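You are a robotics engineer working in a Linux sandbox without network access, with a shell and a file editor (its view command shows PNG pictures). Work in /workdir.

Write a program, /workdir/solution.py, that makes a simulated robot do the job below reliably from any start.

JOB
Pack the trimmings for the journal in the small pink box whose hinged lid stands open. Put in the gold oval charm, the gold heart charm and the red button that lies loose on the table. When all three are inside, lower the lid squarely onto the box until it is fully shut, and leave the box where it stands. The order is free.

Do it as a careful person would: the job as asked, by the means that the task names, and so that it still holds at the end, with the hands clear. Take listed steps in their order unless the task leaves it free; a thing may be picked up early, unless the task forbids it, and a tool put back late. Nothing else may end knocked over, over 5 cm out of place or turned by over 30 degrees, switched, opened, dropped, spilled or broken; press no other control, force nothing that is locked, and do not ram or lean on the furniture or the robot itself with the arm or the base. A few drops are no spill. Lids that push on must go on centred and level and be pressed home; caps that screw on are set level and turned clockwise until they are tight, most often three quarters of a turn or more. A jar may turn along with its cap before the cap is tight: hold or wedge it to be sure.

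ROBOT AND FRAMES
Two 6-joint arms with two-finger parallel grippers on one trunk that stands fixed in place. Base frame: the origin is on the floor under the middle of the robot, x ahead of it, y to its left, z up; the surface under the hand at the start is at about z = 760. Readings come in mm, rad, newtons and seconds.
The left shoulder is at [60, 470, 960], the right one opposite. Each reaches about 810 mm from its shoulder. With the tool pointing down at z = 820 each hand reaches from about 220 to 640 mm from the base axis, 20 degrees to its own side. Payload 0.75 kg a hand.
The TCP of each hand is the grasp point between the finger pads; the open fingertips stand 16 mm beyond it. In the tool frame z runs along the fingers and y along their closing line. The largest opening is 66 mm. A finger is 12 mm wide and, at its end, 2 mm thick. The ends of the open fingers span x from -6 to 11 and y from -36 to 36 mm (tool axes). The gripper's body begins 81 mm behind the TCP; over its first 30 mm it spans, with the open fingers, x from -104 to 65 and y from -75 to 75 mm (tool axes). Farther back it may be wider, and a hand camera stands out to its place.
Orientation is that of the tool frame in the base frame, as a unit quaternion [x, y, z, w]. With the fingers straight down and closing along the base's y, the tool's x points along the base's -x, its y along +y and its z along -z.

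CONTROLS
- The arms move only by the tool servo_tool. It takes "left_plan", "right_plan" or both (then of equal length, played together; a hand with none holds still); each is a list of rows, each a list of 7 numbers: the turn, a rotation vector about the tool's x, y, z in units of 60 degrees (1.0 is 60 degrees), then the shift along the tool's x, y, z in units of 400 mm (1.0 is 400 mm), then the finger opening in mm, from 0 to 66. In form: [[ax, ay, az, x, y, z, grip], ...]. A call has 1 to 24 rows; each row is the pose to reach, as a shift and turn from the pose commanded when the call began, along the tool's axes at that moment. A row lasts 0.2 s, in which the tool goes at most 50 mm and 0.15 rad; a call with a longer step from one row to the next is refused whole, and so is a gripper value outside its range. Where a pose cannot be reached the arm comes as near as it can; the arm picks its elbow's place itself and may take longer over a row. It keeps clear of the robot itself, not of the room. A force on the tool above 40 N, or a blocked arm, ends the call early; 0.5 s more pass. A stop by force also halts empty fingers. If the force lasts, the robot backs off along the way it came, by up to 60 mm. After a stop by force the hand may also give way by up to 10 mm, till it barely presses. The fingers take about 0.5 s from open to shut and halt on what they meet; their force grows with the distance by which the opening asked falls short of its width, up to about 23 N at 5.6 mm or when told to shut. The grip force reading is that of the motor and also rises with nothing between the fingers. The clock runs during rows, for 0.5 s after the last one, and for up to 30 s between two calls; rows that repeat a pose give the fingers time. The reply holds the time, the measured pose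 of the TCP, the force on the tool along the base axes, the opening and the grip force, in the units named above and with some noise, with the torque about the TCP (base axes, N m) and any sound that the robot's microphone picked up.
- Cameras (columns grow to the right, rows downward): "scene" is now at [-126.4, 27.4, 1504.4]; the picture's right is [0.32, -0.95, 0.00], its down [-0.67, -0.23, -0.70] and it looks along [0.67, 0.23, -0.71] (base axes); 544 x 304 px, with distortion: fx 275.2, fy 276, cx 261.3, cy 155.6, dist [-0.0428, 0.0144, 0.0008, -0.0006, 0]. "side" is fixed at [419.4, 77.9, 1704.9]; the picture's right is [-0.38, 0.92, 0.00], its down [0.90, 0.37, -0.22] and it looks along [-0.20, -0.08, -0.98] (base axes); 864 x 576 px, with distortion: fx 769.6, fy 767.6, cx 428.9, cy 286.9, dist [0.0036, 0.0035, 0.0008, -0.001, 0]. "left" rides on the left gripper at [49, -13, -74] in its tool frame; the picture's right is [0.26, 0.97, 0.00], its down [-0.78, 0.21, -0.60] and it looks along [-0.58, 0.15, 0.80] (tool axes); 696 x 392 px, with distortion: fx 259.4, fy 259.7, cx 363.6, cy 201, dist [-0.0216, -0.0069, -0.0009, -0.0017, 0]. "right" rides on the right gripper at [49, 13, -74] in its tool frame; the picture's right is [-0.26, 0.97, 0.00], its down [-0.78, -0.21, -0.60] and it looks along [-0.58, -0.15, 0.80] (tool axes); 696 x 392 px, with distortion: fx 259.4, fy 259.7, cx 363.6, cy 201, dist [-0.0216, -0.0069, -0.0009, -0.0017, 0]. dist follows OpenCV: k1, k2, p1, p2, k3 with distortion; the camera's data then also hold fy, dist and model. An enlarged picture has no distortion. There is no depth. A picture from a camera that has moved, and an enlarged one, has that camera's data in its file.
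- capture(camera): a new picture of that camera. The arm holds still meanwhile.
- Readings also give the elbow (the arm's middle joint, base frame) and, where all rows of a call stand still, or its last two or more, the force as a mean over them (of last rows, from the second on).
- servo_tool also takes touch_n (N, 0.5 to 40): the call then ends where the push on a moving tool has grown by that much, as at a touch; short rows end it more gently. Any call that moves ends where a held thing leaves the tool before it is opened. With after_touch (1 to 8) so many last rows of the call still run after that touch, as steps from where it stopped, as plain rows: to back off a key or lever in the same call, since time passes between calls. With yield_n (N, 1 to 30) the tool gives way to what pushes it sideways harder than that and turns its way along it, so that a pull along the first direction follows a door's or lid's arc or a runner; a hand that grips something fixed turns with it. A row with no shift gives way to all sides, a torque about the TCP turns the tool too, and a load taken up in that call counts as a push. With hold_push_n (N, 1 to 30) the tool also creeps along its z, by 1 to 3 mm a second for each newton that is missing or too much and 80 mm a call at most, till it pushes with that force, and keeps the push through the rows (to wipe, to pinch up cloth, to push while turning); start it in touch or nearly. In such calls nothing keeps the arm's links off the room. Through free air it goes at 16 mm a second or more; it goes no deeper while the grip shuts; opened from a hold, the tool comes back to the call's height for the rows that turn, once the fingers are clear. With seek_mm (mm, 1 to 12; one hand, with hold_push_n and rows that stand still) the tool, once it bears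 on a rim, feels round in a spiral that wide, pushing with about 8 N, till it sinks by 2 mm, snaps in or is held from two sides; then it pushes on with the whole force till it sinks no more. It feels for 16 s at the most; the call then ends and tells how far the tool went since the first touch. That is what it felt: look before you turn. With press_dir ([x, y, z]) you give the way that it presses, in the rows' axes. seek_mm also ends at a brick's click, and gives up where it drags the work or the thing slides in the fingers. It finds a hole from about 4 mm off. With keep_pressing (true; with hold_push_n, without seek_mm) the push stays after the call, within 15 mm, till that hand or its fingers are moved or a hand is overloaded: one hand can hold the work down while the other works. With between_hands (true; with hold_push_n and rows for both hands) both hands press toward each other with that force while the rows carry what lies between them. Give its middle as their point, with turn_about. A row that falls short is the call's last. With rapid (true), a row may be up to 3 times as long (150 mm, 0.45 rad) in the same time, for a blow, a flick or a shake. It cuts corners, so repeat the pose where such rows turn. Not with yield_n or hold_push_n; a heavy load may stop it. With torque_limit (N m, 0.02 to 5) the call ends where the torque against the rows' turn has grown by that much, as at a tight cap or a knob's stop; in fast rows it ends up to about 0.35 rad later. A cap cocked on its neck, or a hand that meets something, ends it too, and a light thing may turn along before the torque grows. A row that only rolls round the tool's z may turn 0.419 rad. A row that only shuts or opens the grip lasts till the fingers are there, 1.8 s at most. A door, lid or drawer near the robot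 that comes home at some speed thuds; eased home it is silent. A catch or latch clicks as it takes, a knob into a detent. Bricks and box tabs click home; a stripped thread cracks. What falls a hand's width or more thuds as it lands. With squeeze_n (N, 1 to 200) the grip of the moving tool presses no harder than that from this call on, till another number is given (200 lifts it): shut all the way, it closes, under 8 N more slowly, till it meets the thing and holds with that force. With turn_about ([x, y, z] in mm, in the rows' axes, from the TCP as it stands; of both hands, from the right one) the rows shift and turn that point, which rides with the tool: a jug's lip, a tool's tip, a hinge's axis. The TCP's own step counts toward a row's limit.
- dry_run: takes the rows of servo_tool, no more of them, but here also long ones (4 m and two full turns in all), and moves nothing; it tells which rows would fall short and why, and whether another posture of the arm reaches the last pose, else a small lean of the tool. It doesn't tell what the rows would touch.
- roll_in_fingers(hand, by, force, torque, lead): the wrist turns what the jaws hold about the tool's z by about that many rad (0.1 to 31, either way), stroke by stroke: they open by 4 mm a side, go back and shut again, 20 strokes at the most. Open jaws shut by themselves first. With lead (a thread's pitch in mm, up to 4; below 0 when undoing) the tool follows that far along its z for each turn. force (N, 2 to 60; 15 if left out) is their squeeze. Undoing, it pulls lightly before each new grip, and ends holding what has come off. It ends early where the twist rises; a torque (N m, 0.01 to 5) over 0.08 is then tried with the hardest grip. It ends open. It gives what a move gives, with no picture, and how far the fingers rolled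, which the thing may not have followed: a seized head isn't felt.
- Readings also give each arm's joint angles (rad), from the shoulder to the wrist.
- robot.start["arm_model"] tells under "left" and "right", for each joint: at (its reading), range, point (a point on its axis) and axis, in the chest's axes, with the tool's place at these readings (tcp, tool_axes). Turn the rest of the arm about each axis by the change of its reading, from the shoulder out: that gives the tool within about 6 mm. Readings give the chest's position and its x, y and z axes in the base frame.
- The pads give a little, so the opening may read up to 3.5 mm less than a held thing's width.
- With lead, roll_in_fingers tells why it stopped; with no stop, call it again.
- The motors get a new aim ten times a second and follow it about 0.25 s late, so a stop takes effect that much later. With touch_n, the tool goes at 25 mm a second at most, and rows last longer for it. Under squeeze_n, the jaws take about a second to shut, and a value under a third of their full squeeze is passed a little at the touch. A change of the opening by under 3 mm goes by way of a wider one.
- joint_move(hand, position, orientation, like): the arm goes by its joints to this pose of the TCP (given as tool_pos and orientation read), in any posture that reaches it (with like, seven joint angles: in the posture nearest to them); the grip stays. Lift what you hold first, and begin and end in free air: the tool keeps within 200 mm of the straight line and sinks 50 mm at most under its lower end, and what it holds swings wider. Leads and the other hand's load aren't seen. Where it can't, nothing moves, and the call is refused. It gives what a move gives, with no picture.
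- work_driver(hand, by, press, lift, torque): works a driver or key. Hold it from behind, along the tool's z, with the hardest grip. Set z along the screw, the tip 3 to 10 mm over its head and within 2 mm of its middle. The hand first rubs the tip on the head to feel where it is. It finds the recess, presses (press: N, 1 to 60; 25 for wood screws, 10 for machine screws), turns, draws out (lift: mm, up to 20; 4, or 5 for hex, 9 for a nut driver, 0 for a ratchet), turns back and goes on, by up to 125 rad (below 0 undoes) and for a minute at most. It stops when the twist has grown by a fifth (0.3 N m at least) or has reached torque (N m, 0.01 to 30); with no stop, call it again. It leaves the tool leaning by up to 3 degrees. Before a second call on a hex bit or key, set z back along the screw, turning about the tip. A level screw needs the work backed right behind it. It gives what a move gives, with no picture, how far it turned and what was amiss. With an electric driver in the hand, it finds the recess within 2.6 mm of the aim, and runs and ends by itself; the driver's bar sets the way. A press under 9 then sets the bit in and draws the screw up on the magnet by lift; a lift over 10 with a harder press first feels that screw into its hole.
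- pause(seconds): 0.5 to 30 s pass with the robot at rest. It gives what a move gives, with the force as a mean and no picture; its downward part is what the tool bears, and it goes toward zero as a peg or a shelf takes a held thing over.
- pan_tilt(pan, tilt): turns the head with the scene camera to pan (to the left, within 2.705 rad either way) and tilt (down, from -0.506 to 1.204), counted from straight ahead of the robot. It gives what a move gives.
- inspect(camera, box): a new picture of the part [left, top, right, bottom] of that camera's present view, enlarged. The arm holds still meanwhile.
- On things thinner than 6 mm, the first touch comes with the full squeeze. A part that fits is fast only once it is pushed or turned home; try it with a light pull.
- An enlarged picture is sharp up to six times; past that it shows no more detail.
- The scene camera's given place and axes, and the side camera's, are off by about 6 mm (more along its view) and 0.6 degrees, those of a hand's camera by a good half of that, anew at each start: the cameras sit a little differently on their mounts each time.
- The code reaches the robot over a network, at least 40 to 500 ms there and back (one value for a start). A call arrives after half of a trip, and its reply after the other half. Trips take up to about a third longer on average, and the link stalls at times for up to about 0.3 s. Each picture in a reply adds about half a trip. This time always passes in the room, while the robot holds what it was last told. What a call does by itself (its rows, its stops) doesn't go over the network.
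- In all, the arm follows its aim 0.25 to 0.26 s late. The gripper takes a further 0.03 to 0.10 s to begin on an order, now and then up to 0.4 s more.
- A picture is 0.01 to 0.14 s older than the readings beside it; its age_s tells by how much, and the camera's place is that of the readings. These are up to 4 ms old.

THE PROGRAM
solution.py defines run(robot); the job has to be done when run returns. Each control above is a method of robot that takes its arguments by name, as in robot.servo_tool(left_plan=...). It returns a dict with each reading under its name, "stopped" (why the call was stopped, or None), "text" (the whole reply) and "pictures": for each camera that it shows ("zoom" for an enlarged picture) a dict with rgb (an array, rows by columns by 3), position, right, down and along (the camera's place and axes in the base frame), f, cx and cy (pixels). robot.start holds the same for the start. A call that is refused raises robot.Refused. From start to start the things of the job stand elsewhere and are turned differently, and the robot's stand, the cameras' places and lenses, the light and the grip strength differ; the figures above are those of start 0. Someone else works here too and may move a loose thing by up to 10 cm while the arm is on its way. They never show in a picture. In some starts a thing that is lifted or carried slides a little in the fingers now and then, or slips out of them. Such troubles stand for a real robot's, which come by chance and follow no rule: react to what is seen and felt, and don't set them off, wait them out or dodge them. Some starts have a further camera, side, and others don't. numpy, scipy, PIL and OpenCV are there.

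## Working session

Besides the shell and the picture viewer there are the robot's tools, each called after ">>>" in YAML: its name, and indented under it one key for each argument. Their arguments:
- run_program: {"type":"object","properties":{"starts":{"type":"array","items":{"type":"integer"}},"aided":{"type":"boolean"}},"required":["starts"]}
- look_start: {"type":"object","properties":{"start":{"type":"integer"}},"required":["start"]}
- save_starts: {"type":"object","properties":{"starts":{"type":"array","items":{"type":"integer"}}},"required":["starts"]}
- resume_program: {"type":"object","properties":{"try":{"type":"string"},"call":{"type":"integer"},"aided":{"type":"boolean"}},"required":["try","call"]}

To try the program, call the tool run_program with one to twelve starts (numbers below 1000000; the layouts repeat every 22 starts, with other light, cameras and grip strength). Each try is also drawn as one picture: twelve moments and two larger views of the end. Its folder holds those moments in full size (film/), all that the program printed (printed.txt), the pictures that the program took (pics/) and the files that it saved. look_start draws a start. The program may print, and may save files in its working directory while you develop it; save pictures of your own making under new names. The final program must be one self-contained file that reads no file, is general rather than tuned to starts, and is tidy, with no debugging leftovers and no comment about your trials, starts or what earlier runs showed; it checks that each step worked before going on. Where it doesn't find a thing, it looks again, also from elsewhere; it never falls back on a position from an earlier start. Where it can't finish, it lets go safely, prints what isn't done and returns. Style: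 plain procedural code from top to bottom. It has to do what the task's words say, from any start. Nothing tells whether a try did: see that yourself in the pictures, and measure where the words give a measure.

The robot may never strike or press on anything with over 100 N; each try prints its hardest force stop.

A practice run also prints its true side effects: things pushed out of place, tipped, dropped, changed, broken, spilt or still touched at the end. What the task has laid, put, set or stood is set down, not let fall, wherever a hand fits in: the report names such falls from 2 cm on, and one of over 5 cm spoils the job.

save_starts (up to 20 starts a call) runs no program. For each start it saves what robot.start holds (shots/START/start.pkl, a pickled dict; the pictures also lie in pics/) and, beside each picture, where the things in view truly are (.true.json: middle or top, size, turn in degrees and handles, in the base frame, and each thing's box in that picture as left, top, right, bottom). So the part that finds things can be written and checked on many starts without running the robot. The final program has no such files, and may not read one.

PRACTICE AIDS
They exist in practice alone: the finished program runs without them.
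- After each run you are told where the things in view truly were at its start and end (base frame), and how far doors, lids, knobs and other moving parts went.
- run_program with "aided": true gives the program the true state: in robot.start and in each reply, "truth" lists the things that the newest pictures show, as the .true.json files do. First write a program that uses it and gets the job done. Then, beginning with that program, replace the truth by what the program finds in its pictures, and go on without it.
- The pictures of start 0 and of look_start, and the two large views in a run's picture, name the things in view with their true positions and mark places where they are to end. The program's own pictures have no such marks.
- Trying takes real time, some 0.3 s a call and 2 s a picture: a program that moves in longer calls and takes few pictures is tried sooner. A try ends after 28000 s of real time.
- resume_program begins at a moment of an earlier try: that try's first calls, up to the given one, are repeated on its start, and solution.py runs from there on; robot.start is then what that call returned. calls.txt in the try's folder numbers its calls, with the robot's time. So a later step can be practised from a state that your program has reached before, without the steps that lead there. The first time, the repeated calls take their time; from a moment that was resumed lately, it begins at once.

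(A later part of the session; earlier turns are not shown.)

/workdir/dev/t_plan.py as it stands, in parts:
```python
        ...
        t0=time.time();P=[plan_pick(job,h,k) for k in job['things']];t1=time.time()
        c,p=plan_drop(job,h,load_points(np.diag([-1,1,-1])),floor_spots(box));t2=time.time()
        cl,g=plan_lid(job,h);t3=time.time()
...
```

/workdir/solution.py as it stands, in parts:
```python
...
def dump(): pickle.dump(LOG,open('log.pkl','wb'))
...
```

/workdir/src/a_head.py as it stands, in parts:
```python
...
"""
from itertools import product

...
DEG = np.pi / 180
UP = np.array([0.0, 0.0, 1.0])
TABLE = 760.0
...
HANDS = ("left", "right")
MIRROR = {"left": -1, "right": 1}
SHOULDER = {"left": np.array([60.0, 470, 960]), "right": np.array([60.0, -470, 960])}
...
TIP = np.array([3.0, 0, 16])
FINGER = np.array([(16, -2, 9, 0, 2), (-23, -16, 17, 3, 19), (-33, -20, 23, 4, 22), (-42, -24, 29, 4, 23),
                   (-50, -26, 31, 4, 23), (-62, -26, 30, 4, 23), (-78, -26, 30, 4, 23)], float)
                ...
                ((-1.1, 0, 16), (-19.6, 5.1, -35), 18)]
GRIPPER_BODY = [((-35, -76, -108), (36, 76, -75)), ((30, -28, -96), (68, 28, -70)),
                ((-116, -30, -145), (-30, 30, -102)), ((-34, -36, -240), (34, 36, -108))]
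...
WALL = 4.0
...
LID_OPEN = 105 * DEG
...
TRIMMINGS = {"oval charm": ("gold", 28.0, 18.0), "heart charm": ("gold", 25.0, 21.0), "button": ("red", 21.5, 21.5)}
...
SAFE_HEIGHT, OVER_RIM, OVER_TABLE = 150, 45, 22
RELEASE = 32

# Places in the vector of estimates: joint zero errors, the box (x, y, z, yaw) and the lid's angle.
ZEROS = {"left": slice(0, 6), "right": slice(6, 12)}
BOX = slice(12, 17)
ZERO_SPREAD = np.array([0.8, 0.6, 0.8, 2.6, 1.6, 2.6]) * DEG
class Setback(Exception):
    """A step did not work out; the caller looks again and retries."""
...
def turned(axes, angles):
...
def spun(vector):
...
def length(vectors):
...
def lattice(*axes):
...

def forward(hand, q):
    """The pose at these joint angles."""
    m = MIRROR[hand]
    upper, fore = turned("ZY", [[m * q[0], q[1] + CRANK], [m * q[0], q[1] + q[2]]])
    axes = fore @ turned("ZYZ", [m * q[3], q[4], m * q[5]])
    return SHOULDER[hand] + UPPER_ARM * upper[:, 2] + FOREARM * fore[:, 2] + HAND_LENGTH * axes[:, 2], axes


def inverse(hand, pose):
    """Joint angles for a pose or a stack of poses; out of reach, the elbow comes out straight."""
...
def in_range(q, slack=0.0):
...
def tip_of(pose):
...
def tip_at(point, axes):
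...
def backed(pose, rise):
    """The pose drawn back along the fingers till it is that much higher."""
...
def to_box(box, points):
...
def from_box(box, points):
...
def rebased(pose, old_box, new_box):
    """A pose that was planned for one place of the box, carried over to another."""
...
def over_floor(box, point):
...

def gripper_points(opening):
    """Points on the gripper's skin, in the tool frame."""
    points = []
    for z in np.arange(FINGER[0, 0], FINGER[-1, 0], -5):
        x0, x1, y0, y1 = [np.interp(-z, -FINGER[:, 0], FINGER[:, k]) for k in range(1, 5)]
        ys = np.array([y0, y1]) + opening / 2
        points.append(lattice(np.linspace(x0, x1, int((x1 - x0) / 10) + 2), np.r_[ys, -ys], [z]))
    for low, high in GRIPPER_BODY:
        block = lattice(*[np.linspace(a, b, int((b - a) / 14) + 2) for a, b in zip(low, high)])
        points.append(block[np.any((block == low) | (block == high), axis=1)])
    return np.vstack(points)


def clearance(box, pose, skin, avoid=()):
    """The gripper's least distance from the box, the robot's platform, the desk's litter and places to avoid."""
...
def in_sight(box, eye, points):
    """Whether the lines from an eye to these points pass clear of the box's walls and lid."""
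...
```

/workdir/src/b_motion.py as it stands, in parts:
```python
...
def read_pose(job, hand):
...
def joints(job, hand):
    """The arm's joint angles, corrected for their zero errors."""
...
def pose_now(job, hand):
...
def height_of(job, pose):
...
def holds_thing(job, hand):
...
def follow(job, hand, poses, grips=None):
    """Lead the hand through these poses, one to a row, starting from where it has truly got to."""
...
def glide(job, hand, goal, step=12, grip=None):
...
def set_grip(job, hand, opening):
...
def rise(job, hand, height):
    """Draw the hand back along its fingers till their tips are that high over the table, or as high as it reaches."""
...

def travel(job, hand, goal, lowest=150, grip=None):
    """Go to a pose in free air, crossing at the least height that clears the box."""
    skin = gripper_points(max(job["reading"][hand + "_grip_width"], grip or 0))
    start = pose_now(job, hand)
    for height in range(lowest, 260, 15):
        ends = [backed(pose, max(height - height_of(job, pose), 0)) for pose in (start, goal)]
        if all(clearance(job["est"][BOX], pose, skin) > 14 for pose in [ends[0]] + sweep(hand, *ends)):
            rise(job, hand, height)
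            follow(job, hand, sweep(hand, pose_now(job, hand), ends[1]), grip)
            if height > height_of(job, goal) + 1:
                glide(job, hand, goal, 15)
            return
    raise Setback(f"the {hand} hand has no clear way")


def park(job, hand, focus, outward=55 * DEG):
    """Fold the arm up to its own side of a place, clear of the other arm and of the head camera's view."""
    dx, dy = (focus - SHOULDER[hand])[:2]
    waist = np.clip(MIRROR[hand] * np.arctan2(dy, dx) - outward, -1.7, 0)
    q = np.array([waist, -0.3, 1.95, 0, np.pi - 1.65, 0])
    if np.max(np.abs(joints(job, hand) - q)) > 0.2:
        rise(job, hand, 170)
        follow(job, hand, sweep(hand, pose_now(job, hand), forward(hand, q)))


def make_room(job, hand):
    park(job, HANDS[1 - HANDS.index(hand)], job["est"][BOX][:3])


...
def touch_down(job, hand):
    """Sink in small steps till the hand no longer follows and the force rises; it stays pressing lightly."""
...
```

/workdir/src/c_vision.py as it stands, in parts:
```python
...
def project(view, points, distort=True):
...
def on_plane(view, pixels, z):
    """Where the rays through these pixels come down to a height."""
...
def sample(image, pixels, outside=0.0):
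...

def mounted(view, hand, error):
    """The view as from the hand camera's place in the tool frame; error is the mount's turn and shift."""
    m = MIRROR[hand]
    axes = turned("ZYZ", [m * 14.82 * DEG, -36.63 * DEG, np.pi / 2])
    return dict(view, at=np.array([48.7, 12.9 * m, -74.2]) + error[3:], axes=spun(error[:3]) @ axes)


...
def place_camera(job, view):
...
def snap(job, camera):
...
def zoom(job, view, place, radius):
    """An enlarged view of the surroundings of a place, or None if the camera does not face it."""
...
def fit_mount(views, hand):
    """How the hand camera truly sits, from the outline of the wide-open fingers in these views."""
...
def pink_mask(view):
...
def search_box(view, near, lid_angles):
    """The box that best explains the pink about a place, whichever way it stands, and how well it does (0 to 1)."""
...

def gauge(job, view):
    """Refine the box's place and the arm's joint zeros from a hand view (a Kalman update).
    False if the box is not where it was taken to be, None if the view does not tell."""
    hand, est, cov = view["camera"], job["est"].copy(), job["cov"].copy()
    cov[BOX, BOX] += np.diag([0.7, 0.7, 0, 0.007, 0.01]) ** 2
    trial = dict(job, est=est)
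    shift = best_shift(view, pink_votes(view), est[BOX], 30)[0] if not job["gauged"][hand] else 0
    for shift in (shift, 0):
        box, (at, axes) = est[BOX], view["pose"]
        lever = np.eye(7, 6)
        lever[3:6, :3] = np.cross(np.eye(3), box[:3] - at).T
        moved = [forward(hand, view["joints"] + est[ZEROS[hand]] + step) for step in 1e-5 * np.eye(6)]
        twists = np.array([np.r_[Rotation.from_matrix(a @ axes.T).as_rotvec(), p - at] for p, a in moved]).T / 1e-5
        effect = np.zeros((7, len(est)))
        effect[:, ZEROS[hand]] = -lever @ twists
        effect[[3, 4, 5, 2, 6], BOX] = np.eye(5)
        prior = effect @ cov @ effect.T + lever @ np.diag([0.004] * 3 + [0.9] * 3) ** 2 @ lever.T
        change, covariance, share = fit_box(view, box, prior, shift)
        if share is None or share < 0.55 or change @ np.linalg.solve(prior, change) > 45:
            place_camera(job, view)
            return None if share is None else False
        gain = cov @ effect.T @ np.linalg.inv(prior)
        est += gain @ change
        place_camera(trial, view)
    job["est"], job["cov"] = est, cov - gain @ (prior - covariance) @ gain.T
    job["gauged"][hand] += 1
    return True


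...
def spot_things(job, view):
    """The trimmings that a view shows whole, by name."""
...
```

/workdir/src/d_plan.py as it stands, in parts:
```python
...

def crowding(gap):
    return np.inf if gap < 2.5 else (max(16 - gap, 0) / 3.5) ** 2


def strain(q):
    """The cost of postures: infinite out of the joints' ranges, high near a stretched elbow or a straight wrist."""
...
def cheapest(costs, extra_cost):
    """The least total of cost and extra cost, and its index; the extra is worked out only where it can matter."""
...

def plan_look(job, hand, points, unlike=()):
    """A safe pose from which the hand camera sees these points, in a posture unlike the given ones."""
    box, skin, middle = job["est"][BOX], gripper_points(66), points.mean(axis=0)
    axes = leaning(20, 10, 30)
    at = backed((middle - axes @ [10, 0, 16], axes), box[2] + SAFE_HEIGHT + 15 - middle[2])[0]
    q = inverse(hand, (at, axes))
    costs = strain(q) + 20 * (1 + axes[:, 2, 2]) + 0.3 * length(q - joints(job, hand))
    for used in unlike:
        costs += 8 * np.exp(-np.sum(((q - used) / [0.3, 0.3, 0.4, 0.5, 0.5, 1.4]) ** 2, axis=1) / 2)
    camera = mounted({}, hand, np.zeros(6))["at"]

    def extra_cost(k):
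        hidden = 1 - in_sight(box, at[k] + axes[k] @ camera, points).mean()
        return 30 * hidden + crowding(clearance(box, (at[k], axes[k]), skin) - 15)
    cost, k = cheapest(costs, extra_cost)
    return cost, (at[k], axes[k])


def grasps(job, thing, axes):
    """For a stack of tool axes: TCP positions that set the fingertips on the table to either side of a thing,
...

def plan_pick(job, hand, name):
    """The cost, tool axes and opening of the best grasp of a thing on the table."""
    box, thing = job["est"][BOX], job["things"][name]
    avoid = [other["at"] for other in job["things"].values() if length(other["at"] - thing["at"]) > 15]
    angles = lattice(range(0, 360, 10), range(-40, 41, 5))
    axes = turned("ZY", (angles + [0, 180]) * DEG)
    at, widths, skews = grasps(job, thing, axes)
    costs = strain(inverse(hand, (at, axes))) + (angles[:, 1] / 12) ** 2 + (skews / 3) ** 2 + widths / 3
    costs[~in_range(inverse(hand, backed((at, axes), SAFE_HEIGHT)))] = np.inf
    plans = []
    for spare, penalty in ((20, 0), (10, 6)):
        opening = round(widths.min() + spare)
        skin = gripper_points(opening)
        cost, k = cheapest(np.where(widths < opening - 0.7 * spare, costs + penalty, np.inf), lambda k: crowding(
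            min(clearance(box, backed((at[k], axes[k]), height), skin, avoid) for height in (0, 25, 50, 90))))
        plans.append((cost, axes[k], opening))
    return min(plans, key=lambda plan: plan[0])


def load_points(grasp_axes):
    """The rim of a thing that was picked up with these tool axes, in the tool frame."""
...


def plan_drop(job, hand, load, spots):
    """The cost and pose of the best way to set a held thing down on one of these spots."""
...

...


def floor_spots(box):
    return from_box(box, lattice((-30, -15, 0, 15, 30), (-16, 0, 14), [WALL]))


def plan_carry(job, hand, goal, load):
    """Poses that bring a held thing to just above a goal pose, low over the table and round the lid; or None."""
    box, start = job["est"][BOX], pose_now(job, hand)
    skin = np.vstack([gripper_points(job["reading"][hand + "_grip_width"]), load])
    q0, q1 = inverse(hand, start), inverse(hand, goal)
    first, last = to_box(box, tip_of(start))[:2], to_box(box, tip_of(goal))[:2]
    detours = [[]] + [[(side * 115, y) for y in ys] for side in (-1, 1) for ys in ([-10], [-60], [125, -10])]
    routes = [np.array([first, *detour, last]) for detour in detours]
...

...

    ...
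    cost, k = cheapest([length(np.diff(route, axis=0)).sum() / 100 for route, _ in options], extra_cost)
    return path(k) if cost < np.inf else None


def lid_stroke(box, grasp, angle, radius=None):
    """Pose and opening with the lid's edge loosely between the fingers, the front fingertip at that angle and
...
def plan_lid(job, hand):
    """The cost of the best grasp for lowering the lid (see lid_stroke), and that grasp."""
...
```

View /workdir/dev/m.png

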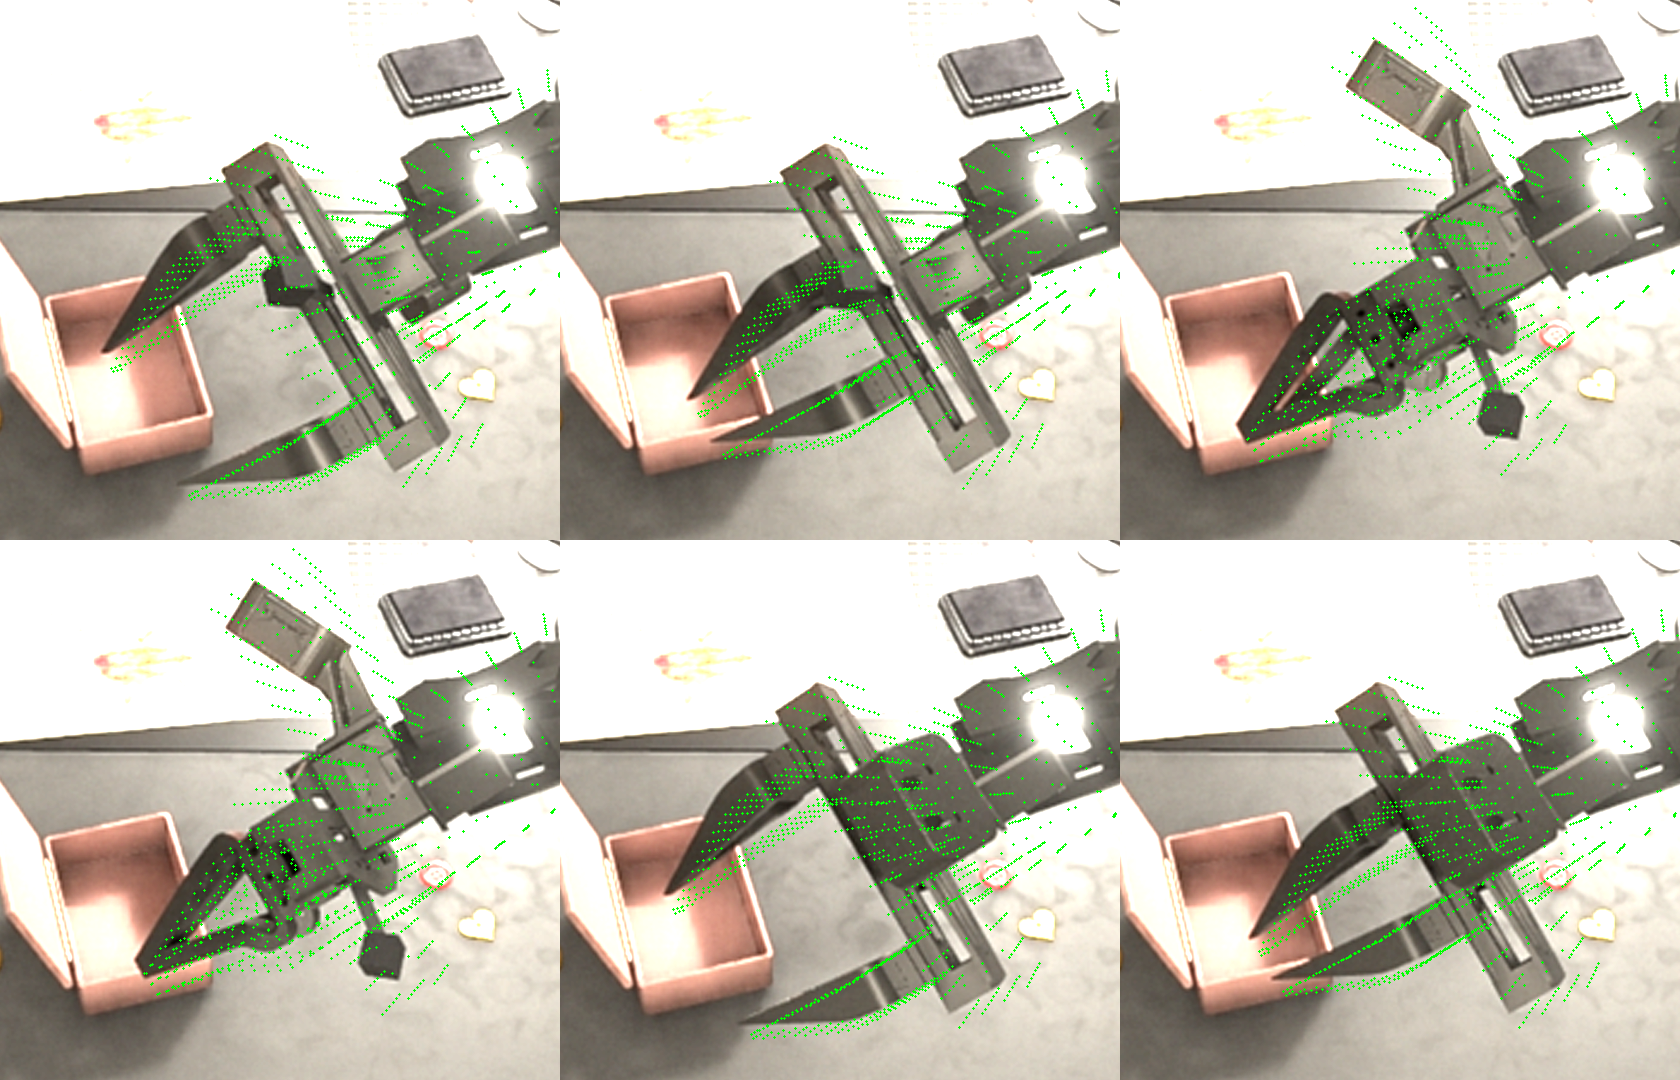

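```bash
cd /workdir && cat > dev/ed.py <<'E'
def sub(f,a,b):
    f='/workdir/src/'+f
    s=open(f).read(); assert s.count(a)==1,(f,a,s.count(a)); open(f,'w').write(s.replace(a,b))
def fn(f,name,text):
    """replace a top-level function"""
    import re
    f='/workdir/src/'+f
    s=open(f).read(); i=s.index('def '+name+'('); m=re.search(r'\n\n\n(?=\S)',s[i:]); j=i+m.end() if m else len(s)
    text=text.strip('\n')
    open(f,'w').write((s[:i]+(text+'\n\n\n' if text else '')+s[j:]).rstrip('\n')+'\n')
E
cd dev && python - <<'E'
from ed import *
fn('a_head.py','gripper_points','''
@cache
def gripper_points(opening):
    """Points on the gripper's skin, in the tool frame."""
    points = []
    for z in np.arange(FINGER[0, 0], FINGER[-1, 0], -5):
        x0, x1, y0, y1 = [np.interp(-z, -FINGER[:, 0], FINGER[:, k]) for k in range(1, 5)]
        ys = np.array([y0, y1]) + opening / 2
        points.append(lattice(np.linspace(x0, x1, int((x1 - x0) / 10) + 2), np.r_[ys, -ys], [z]))
    for low, high in GRIPPER_BODY:
        block = lattice(*[np.linspace(a, b, int((b - a) / 14) + 2) for a, b in zip(low, high)])
        points.append(block[np.any((block == low) | (block == high), axis=1)])
    return np.vstack(points)
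''')
sub('a_head.py','from itertools import product','from functools import cache\nfrom itertools import product')
sub('a_head.py','RELEASE = 32\n','''
# Costs of plans: that of handing a thing on by way of the table, and that of a plan too tight to try.
RELAY_COST, TOO_TIGHT = 10, 45
''')
sub('a_head.py','MIRROR = {','OTHER = {"left": "right", "right": "left"}\nMIRROR = {')
fn('d_plan.py','crowding','''
def crowding(gap):
    return (max(16 - gap, 0) / 3.5) ** 2 + 12 * max(3 - gap, 0)
''')
fn('d_plan.py','leaning','''
def leaning(angles):
    """Tool axes with the fingers down, after leans about x and y and a turn about the fingers, in degrees."""
    return turned("XYZ", (angles + [0, 180, 0]) * DEG)
''')
sub('d_plan.py','axes = leaning(20, 10, 30)','axes = leaning(lattice(range(-30, 31, 10), range(-30, 31, 10), range(0, 360, 30)))')
sub('d_plan.py','''    camera = mounted({}, hand, np.zeros(6))["at"]
''','')
sub('d_plan.py','''        hidden = 1 - in_sight(box, at[k] + axes[k] @ camera, points).mean()
        return 30 * hidden + crowding(clearance(box, (at[k], axes[k]), skin) - 15)
''','''        return 30 * hidden(box, hand, (at[k], axes[k]), points) + crowding(clearance(box, (at[k], axes[k]), skin) - 12)
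''')
sub('d_plan.py','def plan_look(','''def hidden(box, hand, pose, points):
    """The share of these points that the box hides from the hand camera."""
    return 1 - in_sight(box, pose[0] + pose[1] @ CAMERA[hand], points).mean()


def plan_look(''')
sub('a_head.py','GRIPPER_BODY = [','CAMERA = {"left": np.array([48.7, -12.9, -74.2]), "right": np.array([48.7, 12.9, -74.2])}\nGRIPPER_BODY = [')
fn('c_vision.py','mounted','''
def mounted(view, hand, error):
    """The view as from the hand camera's place in the tool frame; error is the mount's turn and shift."""
    axes = turned("ZYZ", [MIRROR[hand] * 14.82 * DEG, -36.63 * DEG, np.pi / 2])
    return dict(view, at=CAMERA[hand] + error[3:], axes=spun(error[:3]) @ axes)
''')
sub('a_head.py','def forward(','''def ring(middle, radius, count=8):
    angles = np.arange(count) * 2 * np.pi / count
    return middle + radius * np.c_[np.cos(angles), np.sin(angles), np.zeros(count)]


def forward(''')
fn('d_plan.py','plan_pick','''
def plan_pick(job, hand, thing):
    """The cost, tool axes and opening of the best grasp of a thing on the table."""
    box = job["est"][BOX]
    avoid = [other["at"] for other in job["things"].values() if length(other["at"] - thing["at"]) > 15]
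    options = lattice(range(0, 360, 10), range(-40, 41, 5), (20, 10))
    axes = turned("ZY", (options[:, :2] + [0, 180]) * DEG)
    at, widths, skews = grasps(job, thing, axes)
    openings = np.round(widths + options[:, 2])
    costs = (strain(inverse(hand, (at, axes))) + (options[:, 1] / 12) ** 2 + (skews / 3) ** 2
             + (widths - widths.min()) / 2 + (20 - options[:, 2]) / 2)
    costs[~in_range(inverse(hand, backed((at, axes), SAFE_HEIGHT)), 0.1)] = np.inf

    def extra_cost(k):
        poses = [backed((at[k], axes[k]), height) for height in (0, 25, 50, 80, 120)]
        gap = min(clearance(box, pose, gripper_points(openings[k]), avoid) for pose in poses)
        return crowding(gap) + 20 * max(hidden(box, hand, pose, ring(thing["at"], 14)) for pose in poses[:4])
    cost, k = cheapest(costs, extra_cost)
    return cost, axes[k], openings[k]
''')
fn('d_plan.py','load_points','')
fn('d_plan.py','plan_drop','''
def plan_drop(job, hand, load, opening, spots):
    """The cost and pose of the best way to set a thing down near one of these spots, sought from coarse to fine.
    load is the thing's rim in the tool frame."""
    box, skin = job["est"][BOX], np.vstack([gripper_points(opening), load])
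    options = np.array([np.r_[spot, angles] for spot in spots
                        for angles in lattice(range(-36, 37, 12), range(-36, 37, 12), range(0, 360, 30))])
    for scale in (1, 0.5, 0.5, 0):
        axes = leaning(options[:, 3:])
        heights = -np.min((skin[skin[:, 2] > 0] - TIP) @ axes[:, 2].T, axis=0)
        at = tip_at(options[:, :3] + np.outer(heights, UP), axes)[0]
        fall = options[:, 2] - spots[0][2]
        costs = strain(inverse(hand, (at, axes))) + ((heights + fall) / 6) ** 2 + fall / 3
        for thing in job["things"].values():
            costs += (np.maximum(30 - length(options[:, :2] - thing["at"][:2]), 0) / 7) ** 2
        costs[(fall < -0.1) | ~in_range(inverse(hand, backed((at, axes), SAFE_HEIGHT)), 0.1)] = np.inf
        cost, k = cheapest(costs, lambda k: crowding(
            min(clearance(box, backed((at[k], axes[k]), height), skin) for height in (0, 28))))
        options = options[k] + scale * lattice(*[(-1, 0, 1)] * 6) * [6, 6, 4, 5, 5, 12]
    return cost, (at[k], axes[k])
''')
fn('d_plan.py','floor_spots','''
def floor_spots(box):
    return from_box(box, lattice((-30, 0, 30), (-14, 8), [WALL]))


def relay_spots(job, hand, thing):
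    """Bare places on the table from which that hand could best pick a thing up."""
    spots = [spot for spot in job["bare"] if all(length(spot - other["at"]) > 55 for other in job["things"].values())]
    costs = [plan_pick(job, hand, dict(thing, at=spot))[0] for spot in spots]
    return [spot for spot, cost in zip(spots, costs) if cost < min(min(costs) + 4, RELAY_COST)]
''')
sub('d_plan.py','''    return path(k) if cost < np.inf else None''','''    return path(k) if cost < 25 else None''')
fn('b_motion.py','make_room','')
sub('c_vision.py','''def gauge(job, view):
    """Refine the box's place and the arm's joint zeros from a hand view (a Kalman update).
    False if the box is not where it was taken to be, None if the view does not tell."""''','''def gauge(job, view, loose=False):
    """Refine the box's place and the arm's joint zeros from a hand view (a Kalman update); loose allows for a box
    or lid that has moved. False if the box is not where it was taken to be, None if the view does not tell."""''')
sub('c_vision.py','np.diag([0.7, 0.7, 0, 0.007, 0.01]) ** 2','np.diag([12, 12, 0, 0.1, 0.12] if loose else [0.5, 0.5, 0, 0.005, 0.01]) ** 2')
sub('c_vision.py','if not job["gauged"][hand] else 0','if loose else 0')
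sub('c_vision.py','''    job["gauged"][hand] += 1
''','')
E
cat > ../src/e_steps.py <<'E'
# ---------------------------------------------------------------- looking

def overviews(job):
    """Views of the desk from the fixed cameras; later ones have the arms and the head turned other ways."""
    for outward, swing in ((55, 0), (85, 35), (85, -35)):
        for hand in HANDS:
            park(job, hand, outward * DEG)
        dx, dy, dz = job["est"][BOX][:3] - job["robot"].start["pictures"]["scene"]["position"]
        job["reading"] = job["robot"].pan_tilt(pan=float(np.arctan2(dy, dx) + swing * DEG),
                                               tilt=float(min(np.arctan2(-dz, np.hypot(dx, dy)), 1.2)))
        for camera in ("scene", "side"):
            if camera in job["robot"].start["pictures"]:
                yield snap(job, camera)


def pink_places(view):
    """Places on the table under pink patches of about the box's size within reach, the nearest first."""
    places = []
    mask = cv2.morphologyEx(np.uint8(pink_mask(view)), cv2.MORPH_CLOSE, np.ones((3, 3), np.uint8))
    mask = cv2.morphologyEx(mask, cv2.MORPH_OPEN, np.ones((5, 5), np.uint8))
    for contour in cv2.findContours(mask, cv2.RETR_EXTERNAL, cv2.CHAIN_APPROX_NONE)[0]:
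        outline = on_plane(view, contour, TABLE + 40) - 40 * UP
        middle = outline.mean(axis=0)
        if 3000 < cv2.contourArea(np.float32(outline[:, :2])) < 45000:
            places.append((min(length(middle - SHOULDER[hand]) for hand in HANDS), middle))
    return [place for distance, place in sorted(places, key=lambda entry: entry[0]) if distance < 850]


def bare_places(view, box):
    """Places round the box where this view shows nothing but the plain table."""
    places = []
    for place in np.vstack([ring(box[:3], 115, 12), ring(box[:3], 150, 12)]):
        pixels = project(view, np.vstack([ring(place, radius, radius) for radius in (6, 14, 22, 30, 38)]))
        grey = sample(view["rgb"][..., 1], pixels)
        tint = np.hypot(sample(view["redness"], pixels), sample(view["yellowness"], pixels))
        if grey.max() < 1.8 * grey.min() and tint.max() < 0.25:
            places.append(place)
    return places


def find_box(job):
    for view in overviews(job):
        for place in pink_places(view)[:4]:
            close = zoom(job, view, place, 230)
            for angles in ([LID_OPEN], [0, 30 * DEG, 80 * DEG]) if close else ():
                score, box = search_box(close, place, angles)
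                if score > 0.55:
                    job["est"][BOX] = np.r_[box[:2], job["est"][BOX][2], box[3:]]
                    job["cov"][BOX, BOX] += np.diag([10, 10, 0, 0.03, 0.05]) ** 2
                    job["things"] = spot_things(job, close) | job["things"]
                    job["bare"] = bare_places(close, box)
                    job["access"] = {hand: plan_drop(dict(job, things={}), hand, ring(TIP, 14), 32, floor_spots(box))[0]
                                     for hand in HANDS}
                    return
    raise Setback("the pink box is not to be seen")


def lose_box(job):
    job["access"] = None
    raise Setback("the box is not as it was seen before")


def note_things(job, view):
    """Remember the trimmings in a view, unless they are known to lie elsewhere, and return them all."""
    seen = spot_things(job, view)
    for name, thing in seen.items():
        if length(thing["at"] - job["things"].get(name, thing)["at"]) < 35:
            job["things"][name] = thing
    return seen


def look(job, hand):
    """Take a hand picture. Tells whether the box is where it was taken to be (see gauge), and the trimmings seen."""
    view = snap(job, hand)
    return gauge(job, view), note_things(job, view)


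def go_to_see(job, hand, points, unlike=()):
    cost, pose = plan_look(job, hand, points, unlike)
    if cost > TOO_TIGHT:
        raise Setback(f"the {hand} hand cannot get a view")
    travel(job, hand, pose, None if job["load"] else 66)
    return snap(job, hand)


def view_box(job, hand, unlike=()):
    """Look at the box from above and make sure of its place; returns the trimmings seen."""
    view = go_to_see(job, hand, floor_spots(job["est"][BOX]), unlike)
    if not (gauge(job, view) or gauge(job, view, loose=True)):
        lose_box(job)
    return note_things(job, view)


def bring_in(job, hand):
    """Get the other arm out of the way. At a hand's first use, measure its camera's mount and its joint zeros."""
    park(job, OTHER[hand])
    if job["mount"][hand].any():
        return
    views = []
    for _ in range(4):
        views.append(go_to_see(job, hand, ring(job["est"][BOX][:3] + 45 * UP, 20), [v["joints"] for v in views]))
    job["mount"][hand] = fit_mount(views, hand)
    fits = 0
    for view in views:
        place_camera(job, view)
        fits += bool(gauge(job, view, loose=not fits))
    if fits < 2:
        job["mount"][hand] = np.zeros(6)
        lose_box(job)
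    for view in views:
        place_camera(job, view)
        note_things(job, view)


def search(job, name):
    """Look for a trimming: with the fixed cameras, then with the hands' cameras in and round the box."""
    box = job["est"][BOX]
    for view in islice(overviews(job), 1 + ("side" in job["robot"].start["pictures"])):
        for place in [box[:3], *ring(box[:3], 200, 6)]:
            close = zoom(job, view, place, 170)
            found = spot_things(job, close).get(name) if close else None
            if found and all(length(found["at"] - place) > 25 for place in job["empty"]):
                job["things"][name] = found
                return True
    near = from_box(box, np.array([(0, 85, 0), (0, 0, WALL), (110, 0, 0), (0, -90, 0), (-110, 0, 0)]))
    for place in [*near, *ring(box[:3], 220)]:
        hand = min(HANDS, key=lambda hand: length(place - SHOULDER[hand]))
        if plan_look(job, hand, ring(place, 25))[0] < TOO_TIGHT and job["access"][hand] < np.inf:
            bring_in(job, hand)
            note_things(job, go_to_see(job, hand, ring(place, 25)))
            if name in job["things"]:
                return True
    return False


def sight(job, hand, name, leeway):
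    """Look at a trimming again. It is a setback if it has gone, or lies more than leeway from where it was."""
    before = job["things"].pop(name)["at"]
    thing = look(job, hand)[1].get(name)
    if not thing:
        raise Setback(f"the {name} is not where it was seen")
    if length((thing["at"] - before)[:2]) > leeway:
        raise Setback(f"the {name} lies elsewhere now")
    return thing


# ---------------------------------------------------------------- the steps

def grasp_pose(job, thing, axes):
    return grasps(job, thing, axes[None])[0][0], axes


def choose_hand(job, thing):
    """The hand that can best pick a thing up and bring it into the box, if need be by handing it on."""
    access = job["access"]
    return min(HANDS, key=lambda hand: (plan_pick(job, hand, thing)[0]
                                        + min(access[hand], RELAY_COST + access[OTHER[hand]]),
                                        length(thing["at"] - SHOULDER[hand])))


def pick_up(job, name):
    if name not in job["things"] and not search(job, name):
        job["missing"].append(name)
        raise Setback(f"the {name} is not to be seen")
    if over_floor(job["est"][BOX], job["things"][name]["at"]):
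        job["packed"].add(name)
        return
    hand = choose_hand(job, job["things"][name])
    bring_in(job, hand)
    travel(job, hand, plan_look(job, hand, ring(job["things"][name]["at"], 22))[1], 66)
    thing = sight(job, hand, name, 35)
    cost, axes, opening = plan_pick(job, hand, thing)
    if cost > TOO_TIGHT:
        raise Setback(f"there is no room to grasp the {name}")
    travel(job, hand, backed(grasp_pose(job, thing, axes), 70), opening)
    for height in (28, 8, 3):
        thing = sight(job, hand, name, 12)
        glide(job, hand, backed(grasp_pose(job, thing, axes), height), 8)
    touch_down(job, hand)
    thing = sight(job, hand, name, 12)
    aside, off_centre, _ = (grasp_pose(job, thing, axes)[0] - pose_now(job, hand)[0]) * [1, 1, 0] @ axes
    if abs(aside) > 4 or abs(off_centre) > 8:
        raise Setback(f"the fingers came down beside the {name}")
    set_grip(job, hand, 0)
    if not holds_thing(job, hand):
        raise Setback(f"the fingers missed the {name}")
    job["load"] = {"hand": hand, "name": name, "thing": job["things"].pop(name), "rim": ring(0, 14) @ axes + TIP}
    rise(job, hand, OVER_TABLE)


def check_load(job):
    if not holds_thing(job, job["load"]["hand"]):
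        name, job["load"] = job["load"]["name"], None
        raise Setback(f"the {name} slipped out of the fingers")


def put_down(job):
    """Set the held trimming down in the box, or on the table for the other hand if that gets in much better."""
    check_load(job)
    hand, name, rim = job["load"]["hand"], job["load"]["name"], job["load"]["rim"]
    box, opening = job["est"][BOX].copy(), round(job["reading"][hand + "_grip_width"]) + 9
    cost, goal = plan_drop(job, hand, rim, opening, floor_spots(box))
    if cost > RELAY_COST + job["access"][OTHER[hand]] and job["access"][OTHER[hand]] < job["access"][hand]:
        spots = relay_spots(job, OTHER[hand], job["load"]["thing"])
        if spots:
            cost, goal = min((cost, goal), plan_drop(job, hand, rim, opening, spots), key=lambda plan: plan[0])
    if cost > TOO_TIGHT:
        raise Setback(f"there is no room to set the {name} down")
    entry = backed(goal, OVER_RIM - WALL)
    path = plan_carry(job, hand, entry, rim)
    if not path:
        travel(job, hand, entry)
    for k in range(0, len(path), 6):
        follow(job, hand, path[k:k + 6])
        check_load(job)
    if gauge(job, snap(job, hand)) is False:
        view_box(job, hand)
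        travel(job, hand, rebased(entry, box, job["est"][BOX]))
    for height in (24, 10, 1):
        glide(job, hand, backed(rebased(goal, box, job["est"][BOX]), height), 6)
        check_load(job)
    place = tip_of(pose_now(job, hand))
    set_grip(job, hand, opening)
    job["things"][name], job["load"] = dict(job["load"]["thing"], at=place), None
    rise(job, hand, 70)
    set_grip(job, hand, 66)
    look(job, hand)
    if over_floor(job["est"][BOX], job["things"][name]["at"]):
        job["packed"].add(name)


def check_contents(job, hand):
    """See every trimming in the box. One that does not show there may lie under another; it must not lie outside."""
    unseen, postures = set(TRIMMINGS), []
    while unseen and len(postures) < 3:
        seen = view_box(job, hand, postures)
        postures.append(joints(job, hand))
        unseen -= {name for name in seen if over_floor(job["est"][BOX], seen[name]["at"])}
    for name in sorted(unseen):
        job["things"].pop(name, None)
        if search(job, name) and not over_floor(job["est"][BOX], job["things"][name]["at"]):
            job["packed"].discard(name)
            raise Setback(f"the {name} is not in the box")


def lower_lid(job):
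    """Take the lid's edge loosely between the fingers, lead it down and draw the front finger out from under it."""
    cost, grasp, hand = min((plan_lid(job, hand) + (hand,) for hand in HANDS), key=lambda plan: plan[0])
    if cost > TOO_TIGHT:
        raise Setback("neither hand reaches the lid")
    bring_in(job, hand)
    check_contents(job, hand)
    bring_in(job, hand)
    pose, opening = lid_stroke(job["est"][BOX], grasp, job["est"][BOX][4] - 9 * DEG)
    travel(job, hand, backed(pose, 50), opening)
    look(job, hand)
    box = job["est"][BOX].copy()
    strokes = [lid_stroke(box, grasp, angle) for angle in np.linspace(box[4] - 9 * DEG, 4 * DEG, 30)]
    strokes += [lid_stroke(box, grasp, 4 * DEG, radius) for radius in np.linspace(87, 108, 12)]
    for height in (22, 0):
        glide(job, hand, backed(strokes[0][0], height), 8)
    for k in range(0, len(strokes), 6):
        follow(job, hand, *zip(*strokes[k:k + 6]))
    job["est"][BOX][4] = 0.0
    job["cov"][-1, -1] += 0.1 ** 2
    view_box(job, hand)


def get_clear(job):
    """Set down whatever is held, open the fingers and lift both hands out of the way."""
    if job["load"]:
        hand, job["load"] = job["load"]["hand"], None
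        pose = pose_now(job, hand)
        skin = gripper_points(32)
        for drop in np.arange(0, height_of(job, pose) - WALL, 2):
            if clearance(job["est"][BOX], backed(pose, -2), skin) > 2:
                pose = backed(pose, -2)
        glide(job, hand, pose, 6)
    for hand in HANDS:
        if job["grip"][hand] == 0:
            set_grip(job, hand, max(job["reading"][hand + "_grip_width"], 10) + 9)
        rise(job, hand, SAFE_HEIGHT)


def is_shut(job):
    return job["est"][BOX][4] < 3 * DEG


def next_step(job):
    """Do what comes next; False once nothing is left that can be done."""
    to_pack = [name for name in TRIMMINGS if name not in job["packed"]]
    if not job["access"]:
        find_box(job)
    elif job["load"]:
        put_down(job)
    elif is_shut(job) or (to_pack and min(map(job["missing"].count, to_pack)) > 1):
        return False
    elif to_pack:
        pick_up(job, min(to_pack, key=job["missing"].count))
    else:
        lower_lid(job)
    return True


def new_job(robot):
    job = {"robot": robot, "reading": robot.start, "cast": {}, "things": {}, "bare": [], "empty": [], "missing": [],
           "packed": set(), "load": None, "access": None,
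           "mount": {hand: np.zeros(6) for hand in HANDS}, "way": {hand: np.zeros(6) for hand in HANDS},
           "grip": {hand: min(robot.start[hand + "_grip_width"], 66) for hand in HANDS},
           "cov": np.diag(np.r_[ZERO_SPREAD, ZERO_SPREAD, 1, 1, 2, 0.01, 0.01]) ** 2}
    job["aim"] = {hand: read_pose(job, hand) for hand in HANDS}
    x, y, _ = (job["aim"]["left"][0] + job["aim"]["right"][0]) / 2
    job["est"] = np.r_[np.zeros(12), x + 50, y, TABLE, 0, LID_OPEN]
    return job


def run(robot):
    job = new_job(robot)
    for _ in range(40):
        try:
            if not job["load"]:
                get_clear(job)
            if not next_step(job):
                break
        except (Setback, robot.Refused) as trouble:
            print("Trying again:", trouble)
    try:
        get_clear(job)
        for hand in HANDS:
            park(job, hand)
    except (Setback, robot.Refused) as trouble:
        print("The hands may not be clear:", trouble)
    undone = [f"the {name} is not in the box" for name in TRIMMINGS if name not in job["packed"]]
    undone += [] if is_shut(job) else ["the lid is not shut"]
    print("Not done: " + ", ".join(undone) if undone else "The trimmings are in the box and its lid is shut.")
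E
python - <<'E'
from ed import *
sub('a_head.py','from itertools import product','from itertools import islice, product')
sub('d_plan.py','return path(k) if cost < 25 else None','return path(k) if cost < 25 else []')
sub('d_plan.py','round the lid; or None.','round the lid, if there is a way.')
sub('b_motion.py','def travel(job, hand, goal, lowest=150, grip=None):','def travel(job, hand, goal, grip=None):')
sub('b_motion.py','range(lowest, 260, 15)','range(SAFE_HEIGHT, 260, 15)')
sub('b_motion.py','def park(job, hand, focus, outward=55 * DEG):','def park(job, hand, outward=55 * DEG):')
sub('b_motion.py','its own side of a place','its own side of the box')
sub('b_motion.py','(focus - SHOULDER[hand])','(job["est"][BOX][:3] - SHOULDER[hand])')
E
cat > wrap.py <<'E'


# ================= DEV WRAPPER
import pickle as _pk, traceback as _tb, sys as _sys, time as _time
_LOG=[]; _TXT=[]; _J={}
np.set_printoptions(suppress=True,linewidth=220,precision=1)
def _say(*a): _TXT.append(f"[{_J.get('n',0)}] "+' '.join(str(x) for x in a))
def _where(): return '>'.join(f.name for f in _tb.extract_stack() if f.name in globals() and not f.name.startswith('_') and f.name not in('run','next_step','command','follow','main'))
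class _Rob:
    def __init__(s,r): s.r=r; s.start=r.start; s.Refused=r.Refused
    def __getattr__(s,k):
        def call(**kw):
            r=getattr(s.r,k)(**kw); _J['n']=_J.get('n',0)+1; job=_J['job']
            if r.get('truth'): _J['T'].update({t['name']:t for t in r['truth']})
            _LOG.append((k,_where(),r,{'est':job['est'].copy(),'cov':job['cov'].copy(),'mount':dict(job['mount']),'aim':dict(job['aim']),'cast':dict(job['cast']),'things':dict(job['things']),'kw':kw,'n':_J['n']}))
            if r.get('stopped') or 'reach' in r['text'] or 'hear' in r['text'].replace('heart','') or 'sound' in r['text']: _say('TEXT',r['text'][:160].replace('\n',' '),r.get('sound',''))
            return r
        return call
def _spy(name,after):
    f=globals()[name]
    def g(*a,**k):
        t=_time.time(); r=f(*a,**k); _J['dt']=_time.time()-t; after(r,*a,**k); return r
    globals()[name]=g
def _lean(a): return round(np.degrees(np.arccos(-a[2,2])))
def _a_follow(r,job,hand,poses,grips=None):
    p=pose_now(job,hand);R=job['reading']
    _say(_where(),hand[0],len(poses),'tip(box)',to_box(job['est'][BOX],tip_of(p)),'err',tip_of(p)-tip_of(poses[-1]),'dq',(joints(job,hand)-inverse(hand,poses[-1]))*1000,'F',R[hand+'_force'],'g',R[hand+'_grip_width'],'clr %.0f'%clearance(job['est'][BOX],p,gripper_points(round(R[hand+'_grip_width']))),('lid %s'%_J['T'].get('lid of the box of brass charms',{}).get('now')) if _J['T'] else '')
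def _a_small(r,job,hand,*a):
    p=pose_now(job,hand);R=job['reading']
    _say(_where(),hand[0],a,'tip(box)',to_box(job['est'][BOX],tip_of(p)),'F',R[hand+'_force'],'g',R[hand+'_grip_width'],R[hand+'_finger_force'])
_spy('follow',_a_follow);_spy('nudge',_a_small);_spy('set_grip',_a_small)
_spy('new_job',lambda r,*a:_J.update(job=r))
_spy('fit_box',lambda r,*a,**k:_J.update(share=r[2]))
_spy('gauge',lambda r,job,view,**k:_say('   gauge',k,r,'share',_J['share'] and round(_J['share'],2),job['est'][BOX]*[1,1,1,57.3,57.3],job['est'][ZEROS[view['camera']]]*57.3))
_spy('search_box',lambda r,*a:_say('   search_box %.2f'%r[0],r[1]*[1,1,1,57.3,57.3],'%.1fs'%_J['dt']))
_spy('spot_things',lambda r,job,view:_say('   seen',view['camera'],*[f"{n[:4]} {t['at'][:2]} {t['sizes']} m{t['misfit']:.1f};" for n,t in r.items()]))
_spy('plan_pick',lambda r,job,hand,*a:_say('   plan_pick',hand,'%.1f'%r[0],_lean(r[1]),r[2]) if 'relay' not in _where() else 0)
_spy('plan_drop',lambda r,job,hand,*a:_say('   plan_drop',hand,'%.1f'%r[0],_lean(r[1][1]),to_box(job['est'][BOX],tip_of(r[1])),'%.1fs'%_J['dt']))
_spy('plan_carry',lambda r,*a:_say('   plan_carry',len(r),'%.1fs'%_J['dt']))
_spy('plan_lid',lambda r,job,hand:_say('   plan_lid',hand,'%.1f'%r[0],r[1]*[57.3,57.3,57.3,1]))
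_run=run
def run(robot):
    _J['T']={t['name']:t for t in robot.start.get('truth') or []}
    _LOG.append(('start','',robot.start,{}))
    try: _run(_Rob(robot))
    finally:
        _pk.dump(_LOG,open('log.pkl','wb')); open('trace.txt','w').write('\n'.join(_TXT)+'\n')
_print=print
def print(*a): _say('PRINT',*a); _print(f"[{_J.get('n')}]",*a)
E
cat > truth.py <<'E'
def find_box(job):
    for hand in HANDS: park(job, hand)
    snap(job,'scene'); snap(job,'side'); T=_J['T']; B=T['box of brass charms']
    box=job['est'][BOX]=np.r_[B['centre'][:2],760,B['yaw']*DEG,T['lid of the box of brass charms']['now']*DEG]
    a=np.linspace(0,2*np.pi,60)
    job['things']={k:{'at':np.array(T[k]['centre']),'outline':(np.c_[np.cos(a),np.sin(a)]*np.array(T[k]['size'][:2])/2)@turned('z',T[k]['yaw']*DEG)[:2,:2].T} for k in TRIMMINGS if k in T}
    job['bare']=[p for p in ring(box[:3],130,12) if 260<p[0]<480]
    job["access"] = {hand: plan_drop(dict(job, things={}), hand, ring(TIP, 14), 32, floor_spots(box))[0] for hand in HANDS}
E
cat > build.sh <<'E'
#!/bin/bash
# build.sh [extra dev files...]; no args = final
cd /workdir
python - "$@" <<'P'
import sys,glob
s='\n\n'.join(open(f).read() for f in sorted(glob.glob('src/*.py')))
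for f in sys.argv[1:]: s+=open('dev/'+f+'.py').read()
open('solution.py','w').write(s); compile(s,'solution.py','exec'); print(s.count('\n'),'lines')
P
E
chmod +x build.sh; ./build.sh wrap truth
sed -i 's/plan_pick(job,h,k) for k in job\[.things.\]/plan_pick(job,h,k) for k in job["things"].values()/; s/load_points(np.diag(\[-1,1,-1\]))/ring(TIP,14),32/' t_plan.py; python t_plan.py
```

```text
1239 lines
 0 l pick    1/ 0  inf/40  105/40 drop 10.6/33 lid  6.7 [ 10  40 180  18] look 0.7 t 0.1 1.6 0.3 | r pick  inf/40    0/ 0    0/ 0 drop  0.9/17 lid  0.6 [ 20 -10   0 -18] look 0.6 t 0.0 0.3 0.0 | 
 1 l pick    8/20   11/35    2/15 drop  0.6/15 lid  0.0 [20  0  0  0] look 0.2 t 0.4 0.6 0.0 | r pick  inf/40    0/ 0    0/ 0 drop  0.6/19 lid  2.5 [ 25  20 180  18] look 0.9 t 0.0 0.1 0.1 | 
 2 l pick    0/ 0  126/40    0/ 0 drop  0.6/14 lid  0.3 [ 20 -10   0   0] look 0.6 t 0.1 0.6 0.0 | r pick  inf/40    6/25    0/ 0 drop  0.6/14 lid  0.0 [ 20   0 180   0] look 0.2 t 0.9 0.8 0.0 | 
 3 l pick    0/ 0    8/30    1/10 drop  3.9/12 lid  2.9 [ 10 -10 180   0] look 0.3 t 0.0 1.9 0.2 | r pick  inf/40    0/ 5    0/ 0 drop  0.6/17 lid  0.9 [ 20 -20   0   0] look 0.9 t 0.0 0.9 0.0 | 
 4 l pick    0/ 0  inf/40    9/35 drop  5.2/ 6 lid  5.5 [10 30  0  0] look 0.6 t 0.0 1.9 0.3 | r pick  inf/40    0/ 0    0/ 0 drop 13.9/29 lid  2.2 [ 20 -30   0 -18] look 1.8 t 0.0 1.4 0.1 | 
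 5 l pick    0/ 0  inf/40  inf/40 drop  4.3/17 lid  1.9 [ 15  20 180  18] look 0.5 t 0.0 1.5 0.1 | r pick  inf/40    0/ 0    0/ 0 drop  1.6/22 lid  1.4 [ 20 -20   0 -18] look 0.6 t 0.0 1.0 0.0 | 
 6 l pick    0/ 0  inf/40  inf/40 drop 13.5/33 lid  5.9 [15 40  0 18] look 0.8 t 0.0 1.6 0.3 | r pick  inf/40    0/ 0    0/ 0 drop  6.3/35 lid  3.0 [ 15 -30   0   0] look 0.9 t 0.0 1.3 0.1 | 
 7 l pick    2/10    7/25    7/30 drop  0.9/14 lid  0.1 [20  0  0  0] look 0.2 t 0.0 0.7 0.0 | r pick    8/15    0/ 0    0/ 0 drop  0.4/15 lid  3.3 [ 30   0 180   0] look 0.9 t 0.0 0.3 0.2 | 
 8 l pick    0/ 5   11/35    3/20 drop  0.5/15 lid  0.1 [20  0  0  0] look 0.3 t 0.4 0.5 0.0 | r pick   33/40    0/ 0    2/15 drop  4.5/27 lid  1.2 [ 20  20 180  18] look 1.5 t 0.6 1.2 0.0 | 
 9 l pick    1/ 5  inf/40   10/30 drop 64.4/32 lid  inf [ 10 -40   0 -36] look 0.9 t 0.2 1.7 0.4 | r pick   29/35    0/ 0    0/ 0 drop  1.3/21 lid  0.9 [ 20 -20   0   0] look 0.9 t 0.2 1.0 0.0 | 
10 l pick    0/ 0    5/25    3/20 drop  2.8/32 lid  1.9 [ 15  20 180  18] look 0.9 t 0.5 1.2 0.1 | r pick  inf/40    5/25    1/ 5 drop 61.7/32 lid  7.4 [ 10 -40 180 -18] look 0.9 t 1.1 1.6 0.3 | 
11 l pick    0/ 0  inf/40  inf/40 drop  8.7/37 lid  3.7 [15 30  0 18] look 0.8 t 0.0 1.3 0.2 | r pick  inf/40    0/ 0    0/ 0 drop  0.8/15 lid  0.0 [20  0  0  0] look 0.2 t 0.0 1.1 0.0 | 
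12 l pick   13/30    9/35    9/35 drop  1.2/17 lid  0.9 [ 15 -10   0   0] look 0.2 t 1.4 1.6 0.0 | r pick  117/40    0/ 0    0/ 0 drop  0.5/17 lid  1.4 [ 20 -20   0 -18] look 0.9 t 0.2 0.8 0.1 | 
13 l pick    1/ 0  inf/40  inf/40 drop  0.6/15 lid  0.1 [ 20   0 180   0] look 0.5 t 0.0 0.5 0.0 | r pick  inf/40    0/ 0    0/ 0 drop  8.0/ 4 lid  inf [ 10 -40   0 -36] look 0.5 t 0.0 1.8 0.4 | 
14 l pick   18/30  inf/40    4/10 drop  5.7/24 lid  3.8 [ 10 -20 180   0] look 0.4 t 2.1 1.7 0.2 | r pick  105/20    0/ 0    1/ 5 drop  0.5/15 lid  0.3 [ 20 -10   0   0] look 0.5 t 0.6 0.5 0.0 | 
15 l pick    7/30    6/20  inf/40 drop  0.5/14 lid  0.0 [20  0  0  0] look 0.2 t 0.3 1.0 0.0 | r pick  inf/40    0/ 0    0/ 0 drop  2.4/26 lid  1.6 [ 20  20 180  18] look 1.5 t 0.0 0.8 0.1 | 
16 l pick    5/25  inf/40    1/10 drop  0.5/15 lid  0.0 [20  0  0  0] look 0.2 t 0.2 0.8 0.0 | r pick  inf/40    0/ 0    0/ 0 drop  0.7/19 lid  1.8 [ 20  20 180  18] look 0.9 t 0.0 0.4 0.1 | 
17 l pick  inf/40  inf/40  inf/40 drop  inf/61 lid  inf [ 10 -40   0 -36] look inf t 0.0 0.0 0.3 | r pick    1/ 0    0/ 5    5/25 drop  0.6/14 lid  0.0 [ 20   0 180   0] look 0.3 t 1.0 0.7 0.0 | 
18 l pick    0/ 0    7/20    3/20 drop  0.7/18 lid  0.2 [ 20 -10   0   0] look 0.6 t 0.0 0.9 0.0 | r pick  inf/40    0/ 0    0/ 0 drop  0.5/16 lid  1.0 [ 20  20 180   0] look 0.8 t 0.0 0.6 0.0 | 
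19 l pick    7/30  inf/40   77/35 drop  2.1/28 lid  1.6 [ 15 -20   0   0] look 0.6 t 0.5 1.0 0.1 | r pick   44/40    0/ 0    0/ 0 drop  0.4/15 lid  0.2 [20  0  0  0] look 0.5 t 0.4 0.5 0.0 | 
20 l pick    0/ 0   22/40    5/25 drop  4.3/ 8 lid  5.2 [ 10 -20 180   0] look 0.3 t 0.1 1.8 0.3 | r pick  inf/40    0/ 0    0/ 0 drop  0.6/15 lid  0.2 [ 20 -10   0   0] look 0.6 t 0.0 0.3 0.0 | 
21 l pick   12/30   11/30    3/15 drop  1.4/15 lid  0.8 [ 20  10 180  18] look 0.5 t 1.1 0.8 0.0 | r pick   13/30    0/ 0    1/ 5 drop 58.8/27 lid  inf [ 10 -40   0 -36] look 1.8 t 0.3 1.2 0.4 | 
```

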